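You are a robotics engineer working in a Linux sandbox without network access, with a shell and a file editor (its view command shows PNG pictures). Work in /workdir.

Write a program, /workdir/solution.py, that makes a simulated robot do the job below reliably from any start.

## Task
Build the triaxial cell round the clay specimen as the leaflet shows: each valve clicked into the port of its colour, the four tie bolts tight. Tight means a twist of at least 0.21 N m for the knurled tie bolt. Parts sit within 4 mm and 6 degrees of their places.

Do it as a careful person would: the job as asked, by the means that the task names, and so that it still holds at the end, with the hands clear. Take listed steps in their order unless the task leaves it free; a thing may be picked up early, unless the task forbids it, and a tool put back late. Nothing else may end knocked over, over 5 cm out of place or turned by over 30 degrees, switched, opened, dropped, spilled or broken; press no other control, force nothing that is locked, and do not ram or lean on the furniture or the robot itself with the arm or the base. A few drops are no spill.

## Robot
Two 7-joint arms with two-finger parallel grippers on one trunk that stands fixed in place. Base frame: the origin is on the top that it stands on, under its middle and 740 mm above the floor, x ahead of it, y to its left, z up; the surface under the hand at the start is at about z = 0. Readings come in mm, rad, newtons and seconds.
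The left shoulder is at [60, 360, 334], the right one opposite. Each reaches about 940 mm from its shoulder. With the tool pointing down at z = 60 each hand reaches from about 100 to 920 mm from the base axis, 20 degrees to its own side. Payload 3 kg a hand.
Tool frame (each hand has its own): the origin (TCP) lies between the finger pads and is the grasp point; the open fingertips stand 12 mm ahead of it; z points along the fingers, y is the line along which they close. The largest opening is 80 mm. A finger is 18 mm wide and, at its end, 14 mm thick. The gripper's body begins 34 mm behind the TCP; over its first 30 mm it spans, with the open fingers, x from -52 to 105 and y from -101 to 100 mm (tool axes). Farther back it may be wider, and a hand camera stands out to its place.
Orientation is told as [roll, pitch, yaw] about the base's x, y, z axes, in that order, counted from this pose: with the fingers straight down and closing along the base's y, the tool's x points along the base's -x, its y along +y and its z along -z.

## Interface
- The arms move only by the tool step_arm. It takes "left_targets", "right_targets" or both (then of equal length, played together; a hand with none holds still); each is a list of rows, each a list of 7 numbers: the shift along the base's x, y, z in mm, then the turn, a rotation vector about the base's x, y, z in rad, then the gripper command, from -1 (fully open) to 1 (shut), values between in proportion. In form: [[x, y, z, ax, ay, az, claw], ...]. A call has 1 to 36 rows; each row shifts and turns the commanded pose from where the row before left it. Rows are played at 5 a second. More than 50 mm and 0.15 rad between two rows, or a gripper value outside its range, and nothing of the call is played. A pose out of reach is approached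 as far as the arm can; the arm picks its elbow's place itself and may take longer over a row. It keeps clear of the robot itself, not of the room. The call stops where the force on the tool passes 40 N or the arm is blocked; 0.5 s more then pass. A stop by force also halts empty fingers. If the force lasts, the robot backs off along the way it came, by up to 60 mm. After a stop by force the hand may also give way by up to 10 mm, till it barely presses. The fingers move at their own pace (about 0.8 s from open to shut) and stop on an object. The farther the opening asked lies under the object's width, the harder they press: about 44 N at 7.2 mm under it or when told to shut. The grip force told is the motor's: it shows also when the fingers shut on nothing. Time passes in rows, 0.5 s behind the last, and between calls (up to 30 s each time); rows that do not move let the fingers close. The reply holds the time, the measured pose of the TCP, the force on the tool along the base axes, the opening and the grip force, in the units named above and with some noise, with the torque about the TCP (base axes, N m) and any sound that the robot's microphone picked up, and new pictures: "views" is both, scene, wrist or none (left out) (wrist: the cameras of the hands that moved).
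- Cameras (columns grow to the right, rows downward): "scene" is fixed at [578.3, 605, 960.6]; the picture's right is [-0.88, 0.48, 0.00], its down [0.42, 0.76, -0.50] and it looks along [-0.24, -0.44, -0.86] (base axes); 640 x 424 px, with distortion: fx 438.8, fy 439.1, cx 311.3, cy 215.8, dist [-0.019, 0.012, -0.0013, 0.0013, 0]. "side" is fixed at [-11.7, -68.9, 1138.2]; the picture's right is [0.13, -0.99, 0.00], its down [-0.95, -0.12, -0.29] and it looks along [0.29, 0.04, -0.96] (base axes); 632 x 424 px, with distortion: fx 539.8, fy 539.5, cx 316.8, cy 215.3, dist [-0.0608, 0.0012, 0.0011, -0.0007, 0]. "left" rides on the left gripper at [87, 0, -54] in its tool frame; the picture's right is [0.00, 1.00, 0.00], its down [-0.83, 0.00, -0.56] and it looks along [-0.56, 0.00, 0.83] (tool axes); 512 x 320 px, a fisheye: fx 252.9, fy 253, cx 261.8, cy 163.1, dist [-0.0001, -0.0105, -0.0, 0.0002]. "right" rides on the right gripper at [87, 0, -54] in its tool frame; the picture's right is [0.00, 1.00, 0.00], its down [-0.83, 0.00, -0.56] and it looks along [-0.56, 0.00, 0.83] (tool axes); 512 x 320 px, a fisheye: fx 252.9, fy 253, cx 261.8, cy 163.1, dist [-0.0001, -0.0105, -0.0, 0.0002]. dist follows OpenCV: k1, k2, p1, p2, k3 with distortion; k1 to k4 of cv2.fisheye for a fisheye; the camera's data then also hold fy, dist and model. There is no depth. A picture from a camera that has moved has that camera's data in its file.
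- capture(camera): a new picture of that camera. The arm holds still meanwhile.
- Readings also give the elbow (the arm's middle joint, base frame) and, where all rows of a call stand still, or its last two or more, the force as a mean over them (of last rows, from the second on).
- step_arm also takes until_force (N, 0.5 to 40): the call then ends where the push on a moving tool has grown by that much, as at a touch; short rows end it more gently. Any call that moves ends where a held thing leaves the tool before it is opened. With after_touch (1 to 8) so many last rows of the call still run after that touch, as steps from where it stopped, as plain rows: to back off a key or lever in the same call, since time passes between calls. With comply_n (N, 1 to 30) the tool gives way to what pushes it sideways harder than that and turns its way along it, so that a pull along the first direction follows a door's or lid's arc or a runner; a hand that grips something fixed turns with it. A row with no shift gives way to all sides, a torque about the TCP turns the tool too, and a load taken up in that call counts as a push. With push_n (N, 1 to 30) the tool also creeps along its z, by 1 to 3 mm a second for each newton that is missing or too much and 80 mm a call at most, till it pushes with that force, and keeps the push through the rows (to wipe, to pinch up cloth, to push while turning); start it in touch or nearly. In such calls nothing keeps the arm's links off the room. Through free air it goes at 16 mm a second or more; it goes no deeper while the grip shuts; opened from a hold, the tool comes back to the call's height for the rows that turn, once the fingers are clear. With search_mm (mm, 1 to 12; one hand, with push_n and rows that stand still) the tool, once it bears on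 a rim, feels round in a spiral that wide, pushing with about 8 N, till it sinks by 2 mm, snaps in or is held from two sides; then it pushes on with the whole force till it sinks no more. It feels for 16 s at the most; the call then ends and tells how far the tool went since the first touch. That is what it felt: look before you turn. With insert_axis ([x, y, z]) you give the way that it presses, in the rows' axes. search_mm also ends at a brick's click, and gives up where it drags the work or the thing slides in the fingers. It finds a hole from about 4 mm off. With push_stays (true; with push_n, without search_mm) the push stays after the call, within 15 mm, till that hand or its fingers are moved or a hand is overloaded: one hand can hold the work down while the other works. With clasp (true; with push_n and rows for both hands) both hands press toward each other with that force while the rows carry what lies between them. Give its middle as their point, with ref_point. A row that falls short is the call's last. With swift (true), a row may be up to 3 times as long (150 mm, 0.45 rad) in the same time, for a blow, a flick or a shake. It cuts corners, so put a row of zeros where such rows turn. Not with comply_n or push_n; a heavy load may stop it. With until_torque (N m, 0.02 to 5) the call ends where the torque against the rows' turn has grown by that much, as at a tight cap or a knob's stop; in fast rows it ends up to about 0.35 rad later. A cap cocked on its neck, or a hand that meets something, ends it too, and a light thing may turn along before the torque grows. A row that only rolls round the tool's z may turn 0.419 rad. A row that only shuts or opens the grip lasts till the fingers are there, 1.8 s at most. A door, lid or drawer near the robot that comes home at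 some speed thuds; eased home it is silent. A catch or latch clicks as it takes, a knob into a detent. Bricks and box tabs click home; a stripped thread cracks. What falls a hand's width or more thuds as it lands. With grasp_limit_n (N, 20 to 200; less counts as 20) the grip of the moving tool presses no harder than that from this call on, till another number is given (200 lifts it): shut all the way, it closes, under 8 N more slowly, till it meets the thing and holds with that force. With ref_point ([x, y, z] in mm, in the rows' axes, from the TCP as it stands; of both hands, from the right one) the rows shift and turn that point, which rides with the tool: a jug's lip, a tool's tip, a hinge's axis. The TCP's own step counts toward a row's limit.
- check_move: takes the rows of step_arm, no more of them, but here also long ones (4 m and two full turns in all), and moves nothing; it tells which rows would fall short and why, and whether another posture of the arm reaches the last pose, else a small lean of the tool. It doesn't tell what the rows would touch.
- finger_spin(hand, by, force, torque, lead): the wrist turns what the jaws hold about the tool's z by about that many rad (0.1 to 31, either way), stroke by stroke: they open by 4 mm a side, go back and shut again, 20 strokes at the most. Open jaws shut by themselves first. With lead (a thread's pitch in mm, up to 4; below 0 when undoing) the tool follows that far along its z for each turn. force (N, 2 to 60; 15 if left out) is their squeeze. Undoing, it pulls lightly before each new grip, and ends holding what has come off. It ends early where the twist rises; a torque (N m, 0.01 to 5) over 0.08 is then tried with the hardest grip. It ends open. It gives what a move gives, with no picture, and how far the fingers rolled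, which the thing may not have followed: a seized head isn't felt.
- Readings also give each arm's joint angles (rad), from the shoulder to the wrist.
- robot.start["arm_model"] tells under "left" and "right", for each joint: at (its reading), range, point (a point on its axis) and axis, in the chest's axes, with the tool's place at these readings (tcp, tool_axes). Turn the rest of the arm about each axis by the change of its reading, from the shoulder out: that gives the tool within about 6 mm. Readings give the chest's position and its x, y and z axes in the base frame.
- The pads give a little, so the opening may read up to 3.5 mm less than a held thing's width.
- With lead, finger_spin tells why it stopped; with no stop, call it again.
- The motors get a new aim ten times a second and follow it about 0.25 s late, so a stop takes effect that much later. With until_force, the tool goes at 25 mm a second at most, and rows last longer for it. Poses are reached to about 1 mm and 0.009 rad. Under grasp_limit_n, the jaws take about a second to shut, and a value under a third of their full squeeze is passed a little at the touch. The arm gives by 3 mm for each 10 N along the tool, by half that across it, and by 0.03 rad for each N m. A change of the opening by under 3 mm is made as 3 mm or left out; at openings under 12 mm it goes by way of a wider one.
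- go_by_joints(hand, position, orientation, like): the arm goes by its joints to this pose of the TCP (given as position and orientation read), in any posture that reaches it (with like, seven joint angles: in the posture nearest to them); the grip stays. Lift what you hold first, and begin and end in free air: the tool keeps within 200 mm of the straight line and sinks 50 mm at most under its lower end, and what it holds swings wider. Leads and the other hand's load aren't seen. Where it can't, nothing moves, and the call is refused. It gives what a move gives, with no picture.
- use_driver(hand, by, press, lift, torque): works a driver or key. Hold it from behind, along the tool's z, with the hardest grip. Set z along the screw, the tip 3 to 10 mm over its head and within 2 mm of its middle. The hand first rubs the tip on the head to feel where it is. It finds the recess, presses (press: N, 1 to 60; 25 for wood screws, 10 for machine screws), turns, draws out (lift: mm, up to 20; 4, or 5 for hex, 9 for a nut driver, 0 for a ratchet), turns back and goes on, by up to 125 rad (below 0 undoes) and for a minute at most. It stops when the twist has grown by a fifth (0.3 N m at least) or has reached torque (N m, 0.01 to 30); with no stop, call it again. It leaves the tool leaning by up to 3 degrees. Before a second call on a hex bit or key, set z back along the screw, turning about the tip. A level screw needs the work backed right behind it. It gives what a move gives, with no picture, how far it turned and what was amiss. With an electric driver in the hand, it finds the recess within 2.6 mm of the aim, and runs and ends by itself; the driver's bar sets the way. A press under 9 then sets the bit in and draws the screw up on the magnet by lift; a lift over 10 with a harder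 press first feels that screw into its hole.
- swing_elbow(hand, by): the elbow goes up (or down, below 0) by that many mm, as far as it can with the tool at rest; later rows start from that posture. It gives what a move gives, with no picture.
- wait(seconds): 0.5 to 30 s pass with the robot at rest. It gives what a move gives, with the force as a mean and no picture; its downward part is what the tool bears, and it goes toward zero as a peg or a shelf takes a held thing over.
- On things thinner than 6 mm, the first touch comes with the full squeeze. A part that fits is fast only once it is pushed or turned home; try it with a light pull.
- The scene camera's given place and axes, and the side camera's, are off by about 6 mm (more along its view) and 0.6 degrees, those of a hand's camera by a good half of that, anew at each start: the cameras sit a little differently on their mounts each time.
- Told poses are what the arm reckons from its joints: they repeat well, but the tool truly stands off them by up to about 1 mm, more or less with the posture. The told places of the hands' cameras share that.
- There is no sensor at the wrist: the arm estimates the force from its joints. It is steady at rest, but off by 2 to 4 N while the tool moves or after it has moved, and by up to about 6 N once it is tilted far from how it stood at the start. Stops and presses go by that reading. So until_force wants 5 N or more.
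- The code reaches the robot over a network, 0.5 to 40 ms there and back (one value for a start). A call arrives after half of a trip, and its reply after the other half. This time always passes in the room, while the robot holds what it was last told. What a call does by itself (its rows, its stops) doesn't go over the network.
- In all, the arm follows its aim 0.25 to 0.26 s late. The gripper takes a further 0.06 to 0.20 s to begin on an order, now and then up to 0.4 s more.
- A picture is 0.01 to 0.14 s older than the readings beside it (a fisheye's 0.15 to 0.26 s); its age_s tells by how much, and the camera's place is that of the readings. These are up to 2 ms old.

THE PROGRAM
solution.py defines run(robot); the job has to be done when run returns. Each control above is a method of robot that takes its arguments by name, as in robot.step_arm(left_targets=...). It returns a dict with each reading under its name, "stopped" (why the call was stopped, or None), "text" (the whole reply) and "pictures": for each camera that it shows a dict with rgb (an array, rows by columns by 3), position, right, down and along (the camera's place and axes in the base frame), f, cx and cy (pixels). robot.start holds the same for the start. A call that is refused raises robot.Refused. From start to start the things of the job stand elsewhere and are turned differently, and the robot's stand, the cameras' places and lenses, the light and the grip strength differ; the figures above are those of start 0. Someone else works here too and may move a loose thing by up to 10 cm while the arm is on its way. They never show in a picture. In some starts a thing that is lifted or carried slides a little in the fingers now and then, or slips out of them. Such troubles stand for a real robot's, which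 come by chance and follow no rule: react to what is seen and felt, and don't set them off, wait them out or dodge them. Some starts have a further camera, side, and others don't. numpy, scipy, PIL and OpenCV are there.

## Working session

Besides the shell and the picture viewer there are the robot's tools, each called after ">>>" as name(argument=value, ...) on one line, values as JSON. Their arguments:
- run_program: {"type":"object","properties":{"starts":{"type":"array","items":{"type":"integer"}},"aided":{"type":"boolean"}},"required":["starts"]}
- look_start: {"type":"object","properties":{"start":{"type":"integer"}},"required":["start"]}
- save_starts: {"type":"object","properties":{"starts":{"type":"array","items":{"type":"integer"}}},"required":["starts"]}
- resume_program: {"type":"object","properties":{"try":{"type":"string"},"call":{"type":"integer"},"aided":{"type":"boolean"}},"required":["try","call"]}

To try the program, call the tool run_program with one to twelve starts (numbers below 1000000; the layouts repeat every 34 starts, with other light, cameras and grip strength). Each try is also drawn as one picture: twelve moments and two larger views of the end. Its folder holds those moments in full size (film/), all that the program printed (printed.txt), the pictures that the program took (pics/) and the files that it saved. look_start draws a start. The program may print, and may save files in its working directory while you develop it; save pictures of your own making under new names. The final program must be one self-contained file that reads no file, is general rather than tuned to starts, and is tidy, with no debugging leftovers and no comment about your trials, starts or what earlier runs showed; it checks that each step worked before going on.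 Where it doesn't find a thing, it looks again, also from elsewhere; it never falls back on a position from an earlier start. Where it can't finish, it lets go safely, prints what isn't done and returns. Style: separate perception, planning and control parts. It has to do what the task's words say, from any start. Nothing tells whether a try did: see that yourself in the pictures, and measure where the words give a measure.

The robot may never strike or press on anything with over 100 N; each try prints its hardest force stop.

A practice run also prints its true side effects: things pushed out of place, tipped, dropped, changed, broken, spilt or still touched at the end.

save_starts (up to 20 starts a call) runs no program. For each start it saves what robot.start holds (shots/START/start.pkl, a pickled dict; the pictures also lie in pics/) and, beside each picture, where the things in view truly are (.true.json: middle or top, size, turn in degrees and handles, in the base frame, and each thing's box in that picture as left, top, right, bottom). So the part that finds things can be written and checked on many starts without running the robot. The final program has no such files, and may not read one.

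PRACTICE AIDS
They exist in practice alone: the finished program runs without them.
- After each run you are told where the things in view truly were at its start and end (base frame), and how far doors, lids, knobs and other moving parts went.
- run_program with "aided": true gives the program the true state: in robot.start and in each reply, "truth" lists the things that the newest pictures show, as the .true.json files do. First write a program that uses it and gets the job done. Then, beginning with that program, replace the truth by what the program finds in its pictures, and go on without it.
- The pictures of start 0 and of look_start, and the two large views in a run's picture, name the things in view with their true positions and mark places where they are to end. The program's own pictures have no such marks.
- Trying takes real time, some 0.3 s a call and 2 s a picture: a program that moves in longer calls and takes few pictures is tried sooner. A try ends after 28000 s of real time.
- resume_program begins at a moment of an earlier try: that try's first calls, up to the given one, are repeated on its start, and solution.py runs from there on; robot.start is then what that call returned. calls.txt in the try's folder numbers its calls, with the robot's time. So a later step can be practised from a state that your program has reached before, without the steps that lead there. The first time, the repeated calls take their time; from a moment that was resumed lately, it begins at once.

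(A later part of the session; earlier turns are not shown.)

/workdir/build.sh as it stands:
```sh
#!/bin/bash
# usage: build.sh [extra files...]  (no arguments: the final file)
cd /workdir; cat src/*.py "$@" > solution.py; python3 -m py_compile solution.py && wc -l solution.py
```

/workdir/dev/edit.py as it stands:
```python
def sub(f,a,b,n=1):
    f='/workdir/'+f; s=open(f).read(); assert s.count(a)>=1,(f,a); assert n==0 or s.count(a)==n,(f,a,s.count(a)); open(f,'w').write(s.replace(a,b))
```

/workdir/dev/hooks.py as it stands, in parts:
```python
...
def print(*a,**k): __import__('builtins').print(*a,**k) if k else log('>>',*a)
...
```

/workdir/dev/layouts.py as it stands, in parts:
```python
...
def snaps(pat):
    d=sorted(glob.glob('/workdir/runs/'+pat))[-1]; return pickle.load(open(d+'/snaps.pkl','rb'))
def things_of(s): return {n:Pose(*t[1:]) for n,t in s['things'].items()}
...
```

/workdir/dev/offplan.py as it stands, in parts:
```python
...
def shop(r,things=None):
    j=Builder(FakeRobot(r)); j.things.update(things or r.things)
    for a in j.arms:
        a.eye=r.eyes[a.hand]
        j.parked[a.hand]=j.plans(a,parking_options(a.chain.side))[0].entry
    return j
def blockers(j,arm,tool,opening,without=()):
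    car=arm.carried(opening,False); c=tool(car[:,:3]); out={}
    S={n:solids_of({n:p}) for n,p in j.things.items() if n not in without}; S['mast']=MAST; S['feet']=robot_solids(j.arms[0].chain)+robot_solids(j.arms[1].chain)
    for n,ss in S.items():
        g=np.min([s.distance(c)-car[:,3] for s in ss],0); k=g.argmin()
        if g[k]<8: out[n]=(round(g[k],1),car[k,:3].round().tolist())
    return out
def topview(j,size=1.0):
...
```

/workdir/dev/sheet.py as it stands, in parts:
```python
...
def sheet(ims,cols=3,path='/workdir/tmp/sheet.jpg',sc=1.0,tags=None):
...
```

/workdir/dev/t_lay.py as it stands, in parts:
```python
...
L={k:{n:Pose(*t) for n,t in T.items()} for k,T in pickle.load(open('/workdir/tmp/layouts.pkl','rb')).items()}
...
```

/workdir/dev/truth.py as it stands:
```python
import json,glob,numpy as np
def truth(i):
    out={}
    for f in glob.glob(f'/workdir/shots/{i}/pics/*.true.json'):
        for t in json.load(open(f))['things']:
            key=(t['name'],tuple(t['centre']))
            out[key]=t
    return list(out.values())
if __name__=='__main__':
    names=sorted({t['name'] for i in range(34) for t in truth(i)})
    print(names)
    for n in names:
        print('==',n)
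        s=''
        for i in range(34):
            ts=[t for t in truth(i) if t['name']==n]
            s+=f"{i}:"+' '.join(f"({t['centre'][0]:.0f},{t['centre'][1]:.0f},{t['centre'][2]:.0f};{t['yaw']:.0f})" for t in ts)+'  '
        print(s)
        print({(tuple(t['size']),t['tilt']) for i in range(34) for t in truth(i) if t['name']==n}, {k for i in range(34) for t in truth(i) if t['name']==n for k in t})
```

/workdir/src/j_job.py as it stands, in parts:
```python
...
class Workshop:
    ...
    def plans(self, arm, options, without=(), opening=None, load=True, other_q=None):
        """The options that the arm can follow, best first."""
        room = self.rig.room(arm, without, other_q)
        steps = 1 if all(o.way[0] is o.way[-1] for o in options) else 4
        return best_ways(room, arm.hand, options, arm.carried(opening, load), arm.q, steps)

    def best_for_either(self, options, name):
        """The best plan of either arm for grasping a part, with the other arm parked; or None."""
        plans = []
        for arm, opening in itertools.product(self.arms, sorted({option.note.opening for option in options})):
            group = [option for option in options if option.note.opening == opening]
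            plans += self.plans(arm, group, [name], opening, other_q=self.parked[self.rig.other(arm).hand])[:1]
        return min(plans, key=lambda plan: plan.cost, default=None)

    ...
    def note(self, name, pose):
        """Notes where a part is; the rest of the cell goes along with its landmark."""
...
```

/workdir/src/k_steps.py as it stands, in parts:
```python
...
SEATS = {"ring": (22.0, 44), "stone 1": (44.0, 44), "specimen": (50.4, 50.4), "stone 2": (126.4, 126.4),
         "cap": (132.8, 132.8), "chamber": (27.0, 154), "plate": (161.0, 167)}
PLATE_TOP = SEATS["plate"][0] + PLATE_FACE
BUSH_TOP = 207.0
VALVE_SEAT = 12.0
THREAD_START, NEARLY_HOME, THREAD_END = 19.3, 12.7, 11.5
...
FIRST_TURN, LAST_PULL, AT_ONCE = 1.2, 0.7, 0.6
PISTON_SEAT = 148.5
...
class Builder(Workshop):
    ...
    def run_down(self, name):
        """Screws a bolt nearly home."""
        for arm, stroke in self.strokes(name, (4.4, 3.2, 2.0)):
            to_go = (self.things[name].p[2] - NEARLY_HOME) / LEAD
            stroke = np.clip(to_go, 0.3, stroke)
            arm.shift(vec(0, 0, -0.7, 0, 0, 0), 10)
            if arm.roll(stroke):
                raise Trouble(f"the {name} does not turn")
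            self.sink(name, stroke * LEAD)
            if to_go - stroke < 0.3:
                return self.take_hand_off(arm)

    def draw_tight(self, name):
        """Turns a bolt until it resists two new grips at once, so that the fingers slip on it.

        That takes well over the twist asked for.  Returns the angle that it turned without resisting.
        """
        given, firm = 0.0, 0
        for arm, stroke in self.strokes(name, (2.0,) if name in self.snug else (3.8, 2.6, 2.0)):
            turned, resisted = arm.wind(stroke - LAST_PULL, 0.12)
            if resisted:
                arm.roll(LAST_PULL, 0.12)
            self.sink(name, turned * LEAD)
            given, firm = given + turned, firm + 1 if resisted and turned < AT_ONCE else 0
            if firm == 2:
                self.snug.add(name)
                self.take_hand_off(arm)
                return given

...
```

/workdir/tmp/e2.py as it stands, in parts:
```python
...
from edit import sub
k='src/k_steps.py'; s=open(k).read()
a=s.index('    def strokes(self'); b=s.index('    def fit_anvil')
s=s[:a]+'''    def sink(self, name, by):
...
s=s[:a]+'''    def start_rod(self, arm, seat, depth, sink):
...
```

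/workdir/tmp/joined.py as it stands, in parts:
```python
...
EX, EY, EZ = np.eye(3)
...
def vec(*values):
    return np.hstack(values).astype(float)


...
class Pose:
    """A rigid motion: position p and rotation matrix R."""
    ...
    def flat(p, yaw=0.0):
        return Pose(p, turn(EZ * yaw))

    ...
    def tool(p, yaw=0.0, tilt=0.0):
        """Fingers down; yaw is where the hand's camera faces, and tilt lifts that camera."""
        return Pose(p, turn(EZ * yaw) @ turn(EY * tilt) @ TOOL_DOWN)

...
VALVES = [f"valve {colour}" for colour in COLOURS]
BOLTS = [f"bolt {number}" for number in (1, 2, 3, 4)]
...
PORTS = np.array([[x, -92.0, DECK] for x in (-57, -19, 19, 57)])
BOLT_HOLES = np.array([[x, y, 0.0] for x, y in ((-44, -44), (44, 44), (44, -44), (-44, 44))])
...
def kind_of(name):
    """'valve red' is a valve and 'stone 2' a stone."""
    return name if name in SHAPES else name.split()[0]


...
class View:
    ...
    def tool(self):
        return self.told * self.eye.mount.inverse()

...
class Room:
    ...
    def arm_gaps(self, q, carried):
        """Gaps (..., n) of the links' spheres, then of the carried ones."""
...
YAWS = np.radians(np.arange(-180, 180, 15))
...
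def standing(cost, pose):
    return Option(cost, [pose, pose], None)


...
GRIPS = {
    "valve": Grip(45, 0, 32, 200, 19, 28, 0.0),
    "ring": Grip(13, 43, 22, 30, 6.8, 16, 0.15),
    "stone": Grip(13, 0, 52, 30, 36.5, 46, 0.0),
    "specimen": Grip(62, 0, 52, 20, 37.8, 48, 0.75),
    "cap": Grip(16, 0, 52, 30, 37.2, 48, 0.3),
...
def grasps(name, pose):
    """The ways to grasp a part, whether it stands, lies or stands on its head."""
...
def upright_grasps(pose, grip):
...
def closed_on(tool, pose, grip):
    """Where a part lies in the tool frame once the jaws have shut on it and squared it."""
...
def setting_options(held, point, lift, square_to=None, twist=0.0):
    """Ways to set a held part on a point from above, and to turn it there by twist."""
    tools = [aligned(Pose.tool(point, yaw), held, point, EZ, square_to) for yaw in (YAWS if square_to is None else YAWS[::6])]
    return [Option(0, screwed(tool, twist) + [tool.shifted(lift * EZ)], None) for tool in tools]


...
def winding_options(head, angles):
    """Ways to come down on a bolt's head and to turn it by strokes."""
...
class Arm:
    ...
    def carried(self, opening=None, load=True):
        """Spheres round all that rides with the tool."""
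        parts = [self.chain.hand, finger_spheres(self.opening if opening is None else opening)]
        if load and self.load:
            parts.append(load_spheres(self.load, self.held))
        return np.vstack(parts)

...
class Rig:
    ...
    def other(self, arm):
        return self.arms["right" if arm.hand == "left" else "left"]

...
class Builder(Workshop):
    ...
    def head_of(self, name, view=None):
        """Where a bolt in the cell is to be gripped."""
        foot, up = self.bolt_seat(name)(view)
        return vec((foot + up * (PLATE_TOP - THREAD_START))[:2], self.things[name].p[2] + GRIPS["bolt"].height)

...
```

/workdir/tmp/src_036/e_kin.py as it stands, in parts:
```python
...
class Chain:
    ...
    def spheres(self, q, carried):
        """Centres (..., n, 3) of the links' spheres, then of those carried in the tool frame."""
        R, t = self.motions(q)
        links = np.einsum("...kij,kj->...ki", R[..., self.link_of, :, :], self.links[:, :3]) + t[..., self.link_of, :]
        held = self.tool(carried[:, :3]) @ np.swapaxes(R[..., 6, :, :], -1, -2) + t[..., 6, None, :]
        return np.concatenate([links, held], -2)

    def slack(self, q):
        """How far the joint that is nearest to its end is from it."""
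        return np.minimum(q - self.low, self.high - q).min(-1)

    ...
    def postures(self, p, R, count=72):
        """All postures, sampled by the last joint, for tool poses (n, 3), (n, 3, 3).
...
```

```bash
cd /workdir; cat dev/offplan.py dev/layouts.py dev/t_lay.py dev/t_near4.py; cat dev/edit.py dev/sum.sh dev/f.sh; head -30 dev/off.py
```

```text
from off2 import *
class FakeRobot:
    class Refused(Exception): pass
    def __init__(s,r):
        s.start=dict(r.st); s.start['pictures']={h:next(x['pic'] for x in r.S if x['cam']==h) for h in r.chains}
def shop(r,things=None):
    j=Builder(FakeRobot(r)); j.things.update(things or r.things)
    for a in j.arms:
        a.eye=r.eyes[a.hand]
        j.parked[a.hand]=j.plans(a,parking_options(a.chain.side))[0].entry
    return j
def blockers(j,arm,tool,opening,without=()):
    car=arm.carried(opening,False); c=tool(car[:,:3]); out={}
    S={n:solids_of({n:p}) for n,p in j.things.items() if n not in without}; S['mast']=MAST; S['feet']=robot_solids(j.arms[0].chain)+robot_solids(j.arms[1].chain)
    for n,ss in S.items():
        g=np.min([s.distance(c)-car[:,3] for s in ss],0); k=g.argmin()
        if g[k]<8: out[n]=(round(g[k],1),car[k,:3].round().tolist())
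    return out
def topview(j,size=1.0):
    im=np.full((int(760*size),int(1400*size),3),230,np.uint8)
    f=lambda P:(np.c_[700-P[:,1],700-P[:,0]]*size).astype(np.int32)
    S=[(n,s) for n,p in j.things.items() for s in solids_of({n:p})]+[('',s) for s in MAST[:2]+robot_solids(j.arms[0].chain)+robot_solids(j.arms[1].chain)]
    for n,s in S:
        P=np.vstack([s.pose(c*s.half+circle(s.rounding,0,16)) for c in itertools.product((1,-1),repeat=3)])
        col={'valve red':(0,0,255),'valve blue':(255,0,0),'valve green':(0,160,0),'valve yellow':(0,190,220)}.get(n,(60,60,60))
        if n=='leaflet': P=j.things[n](grid((0,180),(-212,212),0))
        cv2.polylines(im,[cv2.convexHull(f(P))],True,col,1,cv2.LINE_AA)
    return im
if __name__=='__main__':
    import sys
    r=Run(sys.argv[1]); j=shop(r,r.view(28).things)
    for n in VALVES:
        o=grasps(n,j.things[n]); p=j.best_for_either(o,[n],28); print(n,p and (p.hand,round(p.cost,1)),blockers(j,j.arms[0],o[0].way[0],28,[n]))
    cv2.imwrite('/workdir/tmp/sheet.jpg',topview(j,0.8))
from offplan import *
from truth import truth
def snaps(pat):
    d=sorted(glob.glob('/workdir/runs/'+pat))[-1]; return pickle.load(open(d+'/snaps.pkl','rb'))
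def things_of(s): return {n:Pose(*t[1:]) for n,t in s['things'].items()}
if __name__=='__main__':
    for k in (1,2,3,5):
        T=things_of(snaps(f'026_start{k}')[1])
        print(k,{n:(p.p.round().tolist(),round(np.degrees(p.yaw))) for n,p in T.items() if n in('leaflet','tray','valve stand','bolt rack','base')})
        for a,bs in(('tray',['ring','stone 1','stone 2']),('bolt rack',BOLTS+['piston'])): print('  ',[(T[a].inverse()*T[b]).p.round().tolist() for b in bs])
        print('  ',[(np.degrees(bearing(T[v].axis)).round(),T[v].axis[2].round(2),[t['yaw'] for t in truth(k) if t['name']==v.split()[1]+' valve']) for v in VALVES])
from t_near4 import *
L={k:{n:Pose(*t) for n,t in T.items()} for k,T in pickle.load(open('/workdir/tmp/layouts.pkl','rb')).items()}
def why(k,n,f,top=4):
    j.things.clear(); j.things.update(L[k]); O=f(n,j.things[n]); arm=j.arms[0]; res=[]
    room=j.rig.room(arm,[n],j.parked['right'])
    for o in O:
        car=arm.carried(o.note.opening,False); p,R=between(o.way,4); e=ease(room.tool_gaps(p,R,car),car[:,3]).min(); res.append(e)
    res=np.array(res); print(k,n,j.things[n].p,len(O),(res>3).sum())
    for i in np.argsort(-res)[:top]:
        t=O[i].way[-2]; print('   ',round(res[i],1),t.p,'yaw',np.degrees(bearing(t.R[:,1])-np.pi/2).round(),'tilt',np.arcsin(t.R[2,0]).round(2),'lean',np.arcsin(t.R[2,1]).round(2),{a:(float(b[0]),b[1]) for a,b in blockers(j,arm,t,O[i].note.opening,[n]).items()},[[round(float(p.cost),1) for p in j.plans(a,[O[i]],[n],O[i].note.opening,other_q=j.parked[j.rig.other(a).hand])] for a in j.arms])
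if __name__=='__main__':
    ims=[]
    for k in(4,7,0,12,25,10):
        j.things.clear(); j.things.update(L[k]); im=topview(j,0.8)[100:,150:-100].copy(); cv2.putText(im,str(k),(10,30),0,1,(0,0,0)); ims.append(cv2.resize(im,None,fx=0.8,fy=0.8))
    cv2.imwrite('/workdir/tmp/sheet.jpg',np.vstack([np.hstack(ims[i:i+2]) for i in(0,2,4)]))
from layouts import *
import time,sys
r=Run('023_start28'); j=shop(r)
def costs(n):
    out=[]
    for f in(grasps,pinches,j.shoves):
        t=time.time(); p=j.best_for_either(f(n,j.things[n]),n); out.append(f"{p.hand[0]}{p.cost:.1f}({p.option.cost:.1f})" if p else '-')
        if f is grasps and p and p.cost<7: break
    return out
if __name__=='__main__':
  L={k:{n:Pose(*t) for n,t in T.items()} for k,T in pickle.load(open('/workdir/tmp/layouts.pkl','rb')).items()}
  for k,T in L.items():
    j.things.clear(); j.things.update(T); s=[]
    for n in VALVES+list(SEATS)+BOLTS+['piston','anvil']:
        if n not in T: s.append(n+' MISSING'); continue
        c=costs(n)
        if len(c)>1: s.append(f"{n}: {' '.join(c)}")
        if n not in VALVES or n==VALVES[-1]:
            for m in VALVES+[n]: j.things.pop(m,None)
    print(k,' | '.join(s))
  j.things.clear()
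  for n,p in(('anvil',(171,-359)),('anvil',(186,-295)),('anvil',(99,-40)),('stone 1',(194,378,17)),('stone 1',(188,308,17)),('stone 1',(203,385,17)),('stone 1',(210,356,17)),('ring',(186,425,17))):
    j.things[n]=Pose(vec(p,0)[:3]); print(n,p,costs(n)); del j.things[n]
def sub(f,a,b,n=1):
    f='/workdir/'+f; s=open(f).read(); assert s.count(a)>=1,(f,a); assert n==0 or s.count(a)==n,(f,a,s.count(a)); open(f,'w').write(s.replace(a,b))
#!/bin/bash
for d in /workdir/runs/$1_start${2:-*}; do echo "--- $(basename $d) $(grep -E '\] real' $d/log.txt)"; grep -E '>> |Error|Budget' $d/log.txt | sed 's/; the commanded pose.*//; s/Trouble: //; s/ >> / /' | cut -c1-${W:-130} | head -${N:-14}; done
#!/bin/bash
# usage: f.sh run from to [width]
grep -v "grasp_limit\|best_for_either [lrN]\|measure refit" /workdir/runs/$1/log.txt | awk -F'[][]' -v a=$2 -v b=$3 '$2>=a && $2<=b' | sed 's/step_arm //; s/until_force/uf/; s/  */ /g' | cut -c1-${4:-170}
from lib import *
import glob
from sheet import sheet
def arm_spheres(chains,state,own):
    out=[]
    for h,c in chains.items():
        q=np.array(state[h+'_joint angles']); car=c.hand if h!=own else np.zeros((0,4))
        s=np.c_[c.spheres(q,car),vec(c.links[:,3],car[:,3])]
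        if h==own: s=s[c.link_of<4]
        out.append(s);
    return np.vstack(out)
def views_of(d,start=None,sel=None):
    S=pickle.load(open(d+'/shots.pkl','rb')); st=pickle.load(open(d+'/start.pkl','rb')) if start is None else load(start)
    chains={h:Chain(st,h) for h in('left','right')}; eyes={h:Eye() for h in chains}; V=[]; T={}
    S=[s for s in S if s['cam'] in chains]
    for s in S:
        h=s['cam']; z=s['state']; eyes[h].note(Pose(z[h+'_position'],Rotation.from_euler('xyz',z[h+'_orientation']).as_matrix()@TOOL_DOWN),s['pic'])
    for s in S:
        h=s['cam']; z=s['state']; v=View(s['pic'],eyes[h],z[h+'_width'],arm_spheres(chains,z,h)).behind(MAST+robot_solids(chains['left'])+robot_solids(chains['right'])); v.tag=s['tag']; v.truth=s.get('truth'); v.hand=h; V.append(v)
        for t in s.get('truth') or []: T[(t['name'],tuple(t['centre']))]=t
    for h,e in eyes.items():
        c=[v.table_colour() for v in V if v.hand==h]
        if c: e.white=np.median(c,0)
    return V,list(T.values())
SURV=sorted(glob.glob('/workdir/runs/016*'))
def ortho(V,z,step=2,f=lambda v:v.rgb.astype(np.float32)):
    X,Y=np.meshgrid(np.arange(760,-80,-step),np.arange(740,-740,-step),indexing='ij'); P=np.stack([X,Y,np.full(X.shape,z)],-1).astype(float)
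    acc=0;W=0
    for v in V:
        px=v.pixels(P); d=P-v.camera.p; w=v.sees(P,px)*(-d[...,2]/norm(d))**8
```

```bash
cd /workdir; ./build.sh; cat dev/lib.py; cat > dev/t_wind.py <<'E'
from layouts import *
r=Run('036_start24'); j=shop(r)
S=snaps('036_start24'); s=[x for x in S if x['title'].startswith('run_down')][-1]
j.things.clear(); j.things.update(things_of(s)); j.fitted=s['job']['fitted']
print({n:p.p.round() for n,p in j.things.items() if n in('base','leaflet','bolt rack','tray','valve stand','piston','anvil')})
for b in BOLTS:
    head=j.head_of(b); print(b,head.round())
    for ang in (4.4,3.2,2.0,1.5,1.2,0.9):
        p=j.best_for_either(winding_options(head,(ang,)),b); print('   ',ang,p and (p.hand,round(p.cost,1),np.degrees(p.option.way[-1].yaw).round()))
head=j.head_of('bolt 2')
for yaw in YAWS[::2]:
    t=Pose.tool(head,yaw); print(np.degrees(yaw).round(),blockers(j,j.arms[0],t,38,['bolt 2']),[[round(float(p.cost),1) for p in j.plans(a,[standing(0,t)],['bolt 2'],38,other_q=j.parked[j.rig.other(a).hand])] for a in j.arms])
cv2.imwrite('/workdir/tmp/sheet.jpg',topview(j,0.7))
E
cd dev; python3 t_wind.py
```

```text
2563 solution.py
import glob,os,pickle
_src=''.join(open(f).read() for f in sorted(glob.glob('/workdir/src/*.py')))
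open('/workdir/tmp/joined.py','w').write(_src)
exec(compile(_src,'/workdir/tmp/joined.py','exec'),globals())
np.set_printoptions(precision=2,suppress=True,linewidth=170)
def load(i): return pickle.load(open(f'/workdir/shots/{i}/start.pkl','rb'))
{'leaflet': array([538., 156.,   0.]), 'base': array([242., 134.,   0.]), 'tray': array([225., 408.,   0.]), 'bolt rack': array([ 314., -246.,    0.]), 'valve stand': array([246., -54.,   0.]), 'anvil': array([ 307., -142.,    0.]), 'piston': array([ 215., -232.,    6.])}
bolt 1 [291.  97. 197.]
    4.4 ('left', np.float64(3.9), np.float64(-150.0))
    3.2 ('left', np.float64(4.6), np.float64(120.0))
    2.0 ('left', np.float64(1.1), np.float64(-150.0))
    1.5 ('left', np.float64(0.7), np.float64(180.0))
    1.2 ('left', np.float64(0.7), np.float64(150.0))
    0.9 ('left', np.float64(0.7), np.float64(180.0))
bolt 2 [192. 172. 203.]
    4.4 None
    3.2 None
    2.0 None
    1.5 ('right', np.float64(4.9), np.float64(0.0))
    1.2 ('right', np.float64(0.7), np.float64(-30.0))
    0.9 ('right', np.float64(0.7), np.float64(-30.0))
bolt 3 [279. 184. 203.]
    4.4 ('right', np.float64(2.7), np.float64(60.0))
    3.2 ('right', np.float64(2.5), np.float64(0.0))
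    2.0 ('right', np.float64(0.5), np.float64(-60.0))
    1.5 ('right', np.float64(0.4), np.float64(-90.0))
    1.2 ('right', np.float64(0.3), np.float64(-120.0))
    0.9 ('right', np.float64(0.3), np.float64(-120.0))
bolt 4 [204.  85. 203.]
    4.4 ('right', np.float64(2.9), np.float64(60.0))
    3.2 ('right', np.float64(2.6), np.float64(0.0))
    2.0 ('right', np.float64(0.6), np.float64(-60.0))
    1.5 ('right', np.float64(0.4), np.float64(-90.0))
    1.2 ('right', np.float64(0.4), np.float64(-120.0))
    0.9 ('right', np.float64(0.4), np.float64(-120.0))
-180.0 {} [[], [2.2]]
-150.0 {} [[], []]
-120.0 {'plate': (np.float64(7.0), [0.0, 30.0, -12.0])} [[], []]
-90.0 {} [[], [1.4]]
-60.0 {} [[], []]
-30.0 {} [[], [2.1]]
0.0 {} [[], [3.3]]
30.0 {} [[], []]
60.0 {'plate': (np.float64(7.0), [0.0, -30.0, -12.0])} [[], []]
90.0 {} [[], [0.4]]
120.0 {} [[], [0.5]]
150.0 {} [[], [0.7]]
```

```bash
cd /workdir; python3 - <<'E'
import sys; sys.path.insert(0,'dev')
from edit import sub
sub('src/k_steps.py','(4.4, 3.2, 2.0)):','(4.4, 3.2, 2.0, 1.2)):')
sub('src/k_steps.py','(2.0,) if name in self.snug else (3.8, 2.6, 2.0)):','(2.0, 1.2) if name in self.snug else (3.8, 2.6, 2.0, 1.2)):')
E
cat > dev/t_set.py <<'E'
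from t_lay import *
import sys
def check(k):
    T=L[k]; j.things.clear(); j.things.update(T); j.fitted=[]; base=T['base']; out=[]
    def one(n,point,lift,yaw=None,twist=0.0):
        if n not in j.things: return
        O=grasps(n,j.things[n]); o=min(O,key=lambda o:o.cost)
        picks=[j.plans(a,O,[n],o.note.opening,other_q=j.parked[j.rig.other(a).hand])[:1] for a in j.arms]
        pc=[p[0].cost if p else np.inf for p in picks]
        if np.isfinite(min(pc)): o=picks[int(np.argmin(pc))][0].option
        held=closed_on(o.way[0],j.things[n],o.note); del j.things[n]
        if n.startswith('valve'): held=closed_on(*(lambda q:(upright_grasps(q,GRIPS['valve'])[0].way[0],q))(Pose()),GRIPS['valve']); pc=pc[::-1]
        beneath=[m for m in ['base']+j.fitted if kind_of(m) not in('valve','bolt')]
        sc=[]
        for a in j.arms:
            p=j.plans(a,setting_options(held,point,lift,yaw,twist),beneath,GRIPS[kind_of(n)].width,False,j.parked[j.rig.other(a).hand]); sc.append(p[0].cost if p else np.inf)
        if sc[int(np.argmin(pc))]>6 or min(sc)>6: out.append(f"{n}: pick {np.round(pc,1)} set {np.round(sc,1)}")
        j.things[n]=Pose.flat(point,base.yaw); j.fitted.append(n)
    for n,p in zip(VALVES,PORTS): one(n,vec(base(p)[:2],VALVE_SEAT),45)
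    for n,(h,c) in SEATS.items(): one(n,vec(base.p[:2],h),c-h+35,base.yaw if n=='plate' else None)
    for n,p in zip(BOLTS,BOLT_HOLES): one(n,base(p+THREAD_START*EZ),PLATE_TOP-THREAD_START+41,None,FIRST_TURN)
    for b in BOLTS:
        if b in j.things:
            p=j.best_for_either(winding_options(j.head_of(b),(4.4,3.2,2.0,1.2)),b)
            if not p or p.option.note.angle<2: out.append(f"wind {b} {p and (p.option.note.angle,round(p.cost,1))}")
    one('piston',vec(base.p[:2],PISTON_SEAT),BUSH_TOP-PISTON_SEAT+41); one('anvil',vec(base.p[:2],252),46)
    print(k,base.p[:2].round(),' | '.join(out),flush=True)
for k in (map(int,sys.argv[1:]) if sys.argv[1:] else L): check(k)
E
cd dev; time python3 t_set.py
```

```text
1 [402. 206.] 
2 [355.  38.] 
3 [393. -62.] 
12 [392.  26.] 
5 [338.  37.] 
6 [271. 111.] 
7 [431. 164.] 
8 [ 332. -128.] 
0 [285.  40.] 
4 [238. 148.] valve red: pick [inf inf] set [inf inf] | wind bolt 1 (1.2, np.float64(10.0))
10 [238.  40.] 
11 [406. 152.] 
25 [ 374. -141.] 
real	3m46.302s
user	3m43.686s
sys	0m3.071s
```

```bash
cd /workdir/dev; cat > t_s4.py <<'E'
from t_lay import *
T=L[4]; j.things.clear(); j.things.update(T); base=T['base']; print(np.degrees(base.yaw),base(PORTS).round(),base(BOLT_HOLES).round())
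held=closed_on(upright_grasps(Pose(),GRIPS['valve'])[0].way[0],Pose(),GRIPS['valve'])
for n,p in zip(VALVES[:2],PORTS):
  for o in setting_options(held,vec(base(p)[:2],VALVE_SEAT),45):
    t=o.way[0]; print(n,np.degrees(t.yaw+np.pi).round(),{a:(float(b[0]),b[1]) for a,b in blockers(j,j.arms[0],t,19,['base']).items()},[[round(float(p.cost),1) for p in j.plans(a,[o],['base'],19,False,j.parked[j.rig.other(a).hand])] for a in j.arms])
cv2.imwrite('/workdir/tmp/sheet.jpg',topview(j,0.8)[100:,150:-100])
E
python3 t_s4.py
```

```text
-96.50198574523496 [[153. 215.  22.]
 [149. 177.  22.]
 [144. 139.  22.]
 [140. 101.  22.]] [[199. 196.   0.]
 [277.  99.   0.]
 [189. 109.   0.]
 [287. 186.   0.]]
valve red 180.0 {} [[], []]
valve red 195.0 {} [[], []]
valve red 210.0 {'feet': (7.6, [0.0, -82.0, -58.0])} [[], []]
valve red 225.0 {} [[], []]
valve red 240.0 {} [[], []]
valve red 255.0 {} [[], []]
valve red 270.0 {} [[], []]
valve red 285.0 {} [[], []]
valve red 300.0 {'feet': (2.4, [92.0, -4.0, -60.0])} [[], []]
valve red 315.0 {'feet': (5.3, [92.0, 4.0, -60.0])} [[], []]
valve red 330.0 {} [[], []]
valve red 345.0 {} [[], []]
valve red 360.0 {} [[], []]
valve red 15.0 {} [[], []]
valve red 30.0 {'feet': (0.7, [0.0, 98.0, -85.0])} [[], []]
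valve red 45.0 {'feet': (5.6, [0.0, 98.0, -85.0])} [[], []]
valve red 60.0 {} [[], []]
valve red 75.0 {} [[], []]
valve red 90.0 {} [[], []]
valve red 105.0 {} [[], []]
valve red 120.0 {} [[], []]
valve red 135.0 {} [[], []]
valve red 150.0 {} [[], []]
valve red 165.0 {} [[], []]
valve blue 180.0 {} [[3.1], []]
valve blue 195.0 {} [[], []]
valve blue 210.0 {} [[], []]
valve blue 225.0 {} [[], []]
valve blue 240.0 {} [[3.0], []]
valve blue 255.0 {} [[2.9], []]
valve blue 270.0 {} [[5.9], []]
valve blue 285.0 {} [[], []]
valve blue 300.0 {} [[], []]
valve blue 315.0 {} [[], []]
valve blue 330.0 {} [[2.8], []]
valve blue 345.0 {} [[2.7], []]
valve blue 360.0 {} [[2.8], []]
valve blue 15.0 {} [[], []]
valve blue 30.0 {} [[], []]
valve blue 45.0 {} [[], []]
valve blue 60.0 {} [[2.7], []]
valve blue 75.0 {} [[2.7], []]
valve blue 90.0 {} [[2.7], []]
valve blue 105.0 {} [[2.7], []]
valve blue 120.0 {} [[2.7], []]
valve blue 135.0 {} [[2.7], []]
valve blue 150.0 {} [[2.7], []]
valve blue 165.0 {} [[3.1], []]
```

View /workdir/tmp/sheet.jpg

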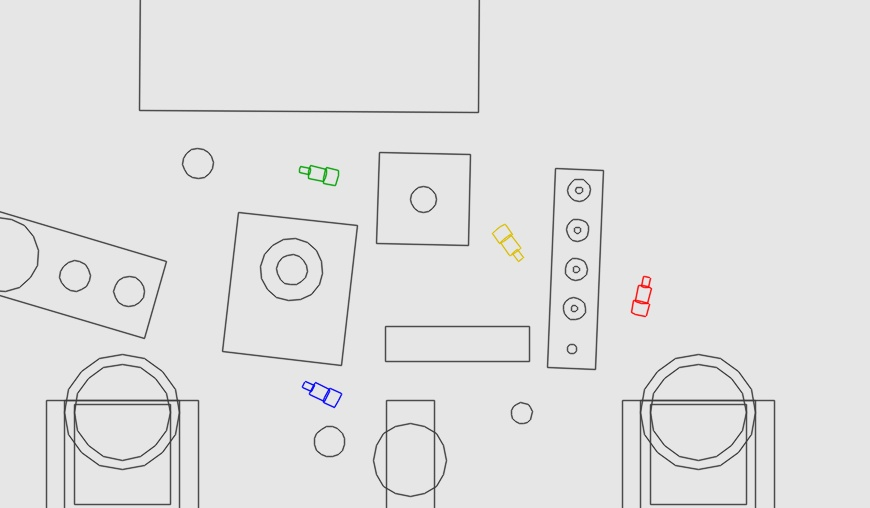

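```bash
cd /workdir/dev; sed -n 1,169p ../src/e_kin.py | grep -n "def \|^[A-Z]" ; cat >> t_lay.py <<'E'
def diagnose(arm,t,opening,without,top=3):
    room=j.rig.room(arm,without,j.parked[j.rig.other(arm).hand]); ch=arm.chain; car=arm.carried(opening,False); radii=vec(ch.links[:,3],car[:,3]); link=vec(ch.link_of,np.full(len(car),7))
    _,Q=ch.postures(t.p[None],t.R[None])
    if not len(Q): return 'no posture'
    sl=ch.slack(Q); g=room.arm_gaps(Q,car)[0]; e=g*np.interp(radii,[5,12,25,45],[3.5,1.5,1.3,0.6]); out=[]
    for i in np.argsort(-np.minimum(e.min(1),(sl-0.04)*200))[:top]:
        k=e[i].argmin(); c=ch.spheres(Q[i],car)[k]
        out.append(f"sl{sl[i]:.2f} e{e[i,k]:.0f} link{link[k]:.0f} r{radii[k]:.0f} at{c.round()} q{Q[i].round(1)}")
    return out
E
cat > t_s4.py <<'E'
from t_lay import *
T=L[4]; j.things.clear(); j.things.update(T); base=T['base']
for yaw in YAWS[::2]:
    t=Pose.tool(vec(base(PORTS[0])[:2],57),yaw)
    print(np.degrees(yaw).round(),*[diagnose(a,t,19,['base'],1) for a in j.arms])
print(j.arms[0].chain.low,j.arms[0].chain.high,j.parked)
E
python3 t_s4.py
```

```text
5:def beads(a, b, radius, spacing=0.7):
12:def hand_spheres(side):
24:def finger_spheres(opening):
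38:    def __init__(self, start, hand):
52:    def _link_spheres(self):
68:    def motions(self, q):
83:    def forward(self, q):
87:    def pose(self, q):
90:    def spheres(self, q, carried):
97:    def slack(self, q):
101:    def jacobian(self, q):
110:    def track(self, q, p, R, rounds=3):
119:    def to_ask_for(self, q):
125:    def postures(self, p, R, count=72):
151:        def twist(before, about, after):
-180.0 ['sl0.01 e-76 link7 r9 at[141. 309.  99.] q[ 1.4  0.1 -0.8  3.  -2.1 -0.1 -0.4]'] ['sl0.10 e-76 link7 r9 at[141. 309.  99.] q[-2.1 -0.6 -2.8  2.1 -0.4  0.5 -1.5]']
-150.0 ['sl0.03 e-158 link7 r9 at[ 95. 290.  99.] q[-2.5 -0.1 -2.3  3.   2.2 -0.1 -3.4]'] ['sl0.18 e-158 link7 r9 at[ 95. 290.  99.] q[-2.2 -0.6 -2.7  2.1 -0.5  0.6 -1.9]']
-120.0 ['sl0.05 e-105 link7 r9 at[ 77. 272.  99.] q[-2.5 -0.1 -2.4  3.   2.3 -0.1 -3. ]'] ['sl0.35 e-105 link7 r9 at[ 77. 272.  99.] q[-2.5 -0.8 -2.4  2.  -0.8  0.7 -2.2]']
-90.0 ['sl0.01 e-46 link7 r18 at[149. 307. 117.] q[ 1.4  0.1 -0.8  3.  -2.1 -0.1  1.1]'] ['sl0.11 e-46 link7 r18 at[149. 307. 117.] q[-2.1 -0.6 -2.8  2.1 -0.4  0.5 -3. ]']
-60.0 ['sl0.06 e-111 link7 r18 at[103. 292. 117.] q[-2.5 -0.1 -2.4  3.   2.3 -0.1 -2. ]'] ['sl0.16 e-111 link7 r18 at[103. 292. 117.] q[-2.2 -0.6 -2.7  2.1 -0.5  0.6 -3.5]']
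-30.0 ['sl0.13 e-64 link7 r18 at[ 75. 264. 117.] q[-2.4 -0.1 -2.7  2.9  2.6 -0.1 -1.9]'] ['sl0.06 e-64 link7 r18 at[ 75. 264. 117.] q[-1.4 -0.6  2.8  2.1  0.4  0.5  1.7]']
0.0 ['sl0.01 e-76 link7 r9 at[141. 309.  99.] q[ 1.4  0.1 -0.8  3.  -2.1 -0.1 -3.6]'] ['sl0.10 e-76 link7 r9 at[141. 309.  99.] q[-2.1 -0.6 -2.8  2.1 -0.4  0.5  1.7]']
30.0 ['sl0.03 e-158 link7 r9 at[ 95. 290.  99.] q[-2.5 -0.1 -2.3  3.   2.2 -0.1 -0.3]'] ['sl0.17 e-158 link7 r9 at[ 95. 290.  99.] q[-2.2 -0.6 -2.7  2.1 -0.5  0.6  1.2]']
60.0 ['sl0.06 e-105 link7 r9 at[ 77. 272.  99.] q[-2.5 -0.1 -2.4  3.   2.3 -0.1  0.1]'] ['sl0.36 e-105 link7 r9 at[ 77. 272.  99.] q[-2.5 -0.8 -2.4  2.  -0.8  0.7  0.9]']
90.0 ['sl0.14 e35 link7 r47 at[153. 215. 179.] q[ 0.8  0.1  0.4  2.9  2.7 -0.1  0. ]'] ['sl0.10 e-16 link5 r52 at[153. 215. 309.] q[-2.1 -0.6 -2.8  2.1 -0.4  0.5  0.1]']
120.0 ['sl0.14 e35 link7 r47 at[153. 215. 179.] q[ 1.2  0.1 -0.4  2.9 -2.7 -0.1 -0.7]'] ['sl0.17 e-16 link5 r52 at[153. 215. 309.] q[-2.2 -0.6 -2.7  2.1 -0.5  0.6 -0.4]']
150.0 ['sl0.14 e35 link7 r47 at[153. 215. 179.] q[ 0.8  0.1  0.4  2.9  2.7 -0.1  1.1]'] ['sl0.14 e-16 link5 r52 at[153. 215. 309.] q[-2.2 -0.6 -2.7  2.1 -0.5  0.6 -0.9]']
[-2.86 -1.73 -2.86  0.1  -2.86 -0.58 -3.65] [2.86 1.73 2.86 3.04 2.86 3.12 2.08] {'left': array([-0.49, -0.48, -0.5 ,  2.24, -0.23,  1.34,  0.12]), 'right': array([-0.7 , -0.44, -0.33,  2.24, -0.14,  1.32,  0.04])}
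```

```bash
cd /workdir; sed -n 1,169p src/e_kin.py
```

```text
# ============================================================================
# Planning: the arms, the room and ways through it
# ============================================================================

def beads(a, b, radius, spacing=0.7):
    """Spheres (x, y, z, r) along a line."""
    a, b = np.array(a, float), np.array(b, float)
    count = int(np.ceil(norm(b - a) / (radius * spacing))) + 1
    return np.c_[np.linspace(a, b, count), np.full(count, radius)]


def hand_spheres(side):
    """The gripper's body, its camera and the wrist's last link, in the tool frame."""
    parts = [beads([0, -82, z], [0, 82, z], 23, 0.9) for z in (-58, -84)]
    parts += [beads([x, -94, -42], [x, 94, -42], 9, 1.4) for x in (-12, 12)]
    parts += [beads([0, y, -43], [0, y, -95], 10, 1.5) for y in (-93, 93)]
    parts += [beads([-41, -8, z], [-41, 8, z], 14, 1.2) for z in (-55, -72)]
    parts += [beads([92, -4, -60], [92, 4, -60], 18), beads([82, 0, -70], [35, 0, -98], 15, 1.2),
              beads([0, 0, -122], [0, 0, -160], 47), beads([0, -70, -126], [0, 74, -126], 25, 1.0),
              beads([0, -98, -85], [0, -98, -118], 14, 1.2)]
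    return np.vstack(parts) * [1, -side, 1, 1]


def finger_spheres(opening):
    half = []
    for x in (-5, 5):
        half += [beads([x, 4.5, 7.5], [x, 4.5, -6], 4.7, 1.0), beads([x, 9.5, 7.5], [x, 10.5, -6], 4.7, 1.0)]
    half.append(beads([0, 11, -12], [0, 17, -30], 11.5))
    half = np.vstack(half) + [0, opening / 2, 0, 0]
    return np.vstack([half, half * [1, -1, 1, 1]])


class Chain:
    """One arm's kinematics and shape.  Methods take joint angles as arrays (..., 7)."""

    LEVER = 300.0

    def __init__(self, start, hand):
        model = start["arm_model"][hand]
        chest = Pose(start["chest position"], np.array(start["chest axes"], float).T)
        self.side = 1 if hand == "left" else -1
        self.zero = np.array(model["at"])
        self.low, self.high = np.array(model["range"]).T
        self.points = chest(model["point"])
        self.axes = unit(np.array(model["axis"]) @ chest.R.T)
        self.tool = chest * Pose(model["tcp"], Rotation.from_matrix(np.array(model["tool_axes"]).T).as_matrix())
        self.shoulder = self.points[0]
        self.skew = np.array([np.cross(np.eye(3), a) for a in self.axes])
        self.link_of, self.links = self._link_spheres()
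        self.hand = hand_spheres(self.side)

    def _link_spheres(self):
        shoulder, _, upper, elbow, wrist, _, last = self.points
        axes, inward = self.axes, -self.side * self.axes[5]
        fore = unit(axes[4] * dot(axes[4], wrist - elbow))
        root = wrist - fore * dot(wrist - elbow, fore)
        hub = last + self.tool.axis * dot(wrist - last, self.tool.axis)
        groups = [(0, beads(shoulder - 72 * axes[1], shoulder + 72 * axes[1], 60, 1.2)),
                  (2, beads(shoulder + 0.35 * (upper - shoulder), shoulder + 0.85 * (upper - shoulder), 63)),
                  (3, beads(elbow - 58 * axes[3], elbow + 58 * axes[3], 58, 1.0)),
                  (3, beads(root + 60 * fore, root + 170 * fore, 61)),
                  (4, beads(wrist - 175 * fore + 50 * inward, wrist - 50 * fore + 85 * inward, 44)),
                  (4, beads(wrist, wrist + 76 * inward, 56)),
                  (5, beads(hub - 45 * self.tool.axis, hub + 20 * self.tool.axis, 52)),
                  (5, beads(wrist, hub, 50)[1:-1])]
        return np.concatenate([[k] * len(g) for k, g in groups]), np.vstack([g for _, g in groups])

    def motions(self, q):
        """How each link has turned and shifted from the model's posture."""
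        delta = np.asarray(q, float) - self.zero
        R, t = np.eye(3), np.zeros(3)
        Rs, ts = [], []
        for k in range(7):
            angle = delta[..., k, None, None]
            own = np.eye(3) + np.sin(angle) * self.skew[k] + (1 - np.cos(angle)) * (self.skew[k] @ self.skew[k])
            after = R @ own
            t = t + (R - after) @ self.points[k]
            R = after
            Rs.append(R)
            ts.append(t)
        return np.stack(Rs, -3), np.stack(ts, -2)

    def forward(self, q):
        R, t = self.motions(q)
        return R[..., 6, :, :] @ self.tool.p + t[..., 6, :], R[..., 6, :, :] @ self.tool.R

    def pose(self, q):
        return Pose(*self.forward(q))

    def spheres(self, q, carried):
        """Centres (..., n, 3) of the links' spheres, then of those carried in the tool frame."""
        R, t = self.motions(q)
        links = np.einsum("...kij,kj->...ki", R[..., self.link_of, :, :], self.links[:, :3]) + t[..., self.link_of, :]
        held = self.tool(carried[:, :3]) @ np.swapaxes(R[..., 6, :, :], -1, -2) + t[..., 6, None, :]
        return np.concatenate([links, held], -2)

    def slack(self, q):
        """How far the joint that is nearest to its end is from it."""
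        return np.minimum(q - self.low, self.high - q).min(-1)

    def jacobian(self, q):
        """The tool's position and rotation, and (..., 7, 6) how each joint moves them."""
        Rs, ts = self.motions(q)
        p = Rs[..., 6, :, :] @ self.tool.p + ts[..., 6, :]
        axes = np.einsum("...kij,kj->...ki", Rs, self.axes)
        pivots = np.einsum("...kij,kj->...ki", Rs, self.points) + ts
        J = np.concatenate([np.cross(axes, p[..., None, :] - pivots) / self.LEVER, axes], -1)
        return p, Rs[..., 6, :, :] @ self.tool.R, J

    def track(self, q, p, R, rounds=3):
        """The posture that the arm comes to when its tool makes a short move to (p, R)."""
        for _ in range(rounds):
            here, axes, J = self.jacobian(q)
            error = np.concatenate([(p - here) / self.LEVER, np.cross(axes, R, axis=-2).sum(-1) / 2], -1)
            normal = np.swapaxes(J, -1, -2) @ J + 1e-4 * np.eye(6)
            q = q + (J @ np.linalg.solve(normal, error[..., None]))[..., 0]
        return q

    def to_ask_for(self, q):
        """go_by_joints lets the elbow drift towards the joints' middles: ask for a little less."""
        swing = np.linalg.svd(self.jacobian(q)[2])[0][:, 6]
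        asked = q - 0.06 * swing * (swing @ ((self.low + self.high) / 2 - q))
        return np.clip(asked, self.low + 0.01, self.high - 0.01)

    def postures(self, p, R, count=72):
        """All postures, sampled by the last joint, for tool poses (n, 3), (n, 3, 3).

        Returns the index of the pose that each belongs to, and the joint angles.
        """
        shoulder, _, upper, elbow, wrist, _, last = self.points
        axes = self.axes
        upper_len, fore_len = norm(elbow - shoulder), norm(wrist - elbow)
        roll = np.linspace(self.low[6], self.high[6], count + 2)[1:-1]
        back = turn(np.outer(self.zero[6] - roll, axes[6]))
        whole = (R @ self.tool.R.T)[:, None]
        link6 = whole @ back
        w = (p + whole[:, 0] @ (last - self.tool.p))[:, None] + link6 @ (wrist - last)
        a6, a7 = link6 @ axes[5], link6 @ axes[6]
        reach = norm(w - shoulder)
        line = unit(w - shoulder)
        at_wrist = (reach ** 2 + fore_len ** 2 - upper_len ** 2) / (2 * reach * fore_len)
        at_shoulder = (reach ** 2 + upper_len ** 2 - fore_len ** 2) / (2 * reach * upper_len)
        fore_sign, upper_sign = np.sign(dot(axes[4], wrist - elbow)), np.sign(dot(axes[2], elbow - shoulder))
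        with np.errstate(invalid="ignore", divide="ignore"):
            cone5 = np.arccos(at_wrist) + angle_between(axes[4] * fore_sign, wrist - elbow)
            cone3 = np.arccos(at_shoulder) + angle_between(axes[2] * upper_sign, elbow - shoulder)
            e1 = unit(a6 - line * dot(a6, line)[..., None])
            swing = np.arccos(dot(a6, line) / (np.tan(cone5) * dot(a6, e1)))
        bend = np.sign(dot(axes[3], np.cross(elbow - shoulder, wrist - shoulder)))

        def twist(before, about, after):
            return np.arctan2(dot(np.cross(before, after), about), dot(before, after) - dot(before, about) * dot(after, about))

        found = []
        for way, flip in itertools.product((1, -1), (1, -1)):
            out = e1 * np.cos(swing)[..., None] + way * np.cross(line, e1) * np.sin(swing)[..., None]
            a5 = fore_sign * (line * np.cos(cone5)[..., None] - out * np.sin(cone5)[..., None])
            a3 = upper_sign * (line * np.cos(cone3)[..., None] + out * np.sin(cone3)[..., None])
            a2 = flip * unit(np.cross(axes[0], a3))
            now = [EX, axes[0], a2, a3, bend * np.cross(out, line), a5, a6, a7]
            then = [EX, *axes]
            q = [self.zero[k] + twist(*now[k:k + 3]) - twist(*then[k:k + 3]) for k in range(6)]
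            found.append(np.stack([*q, np.broadcast_to(roll, reach.shape)], -1))
        middle = (self.low + self.high) / 2
        q = middle + wrap(np.concatenate(found, 1) - middle)
        valid = np.nan_to_num(self.slack(q), nan=-1) > 0
        return np.nonzero(valid)[0], q[valid]
```

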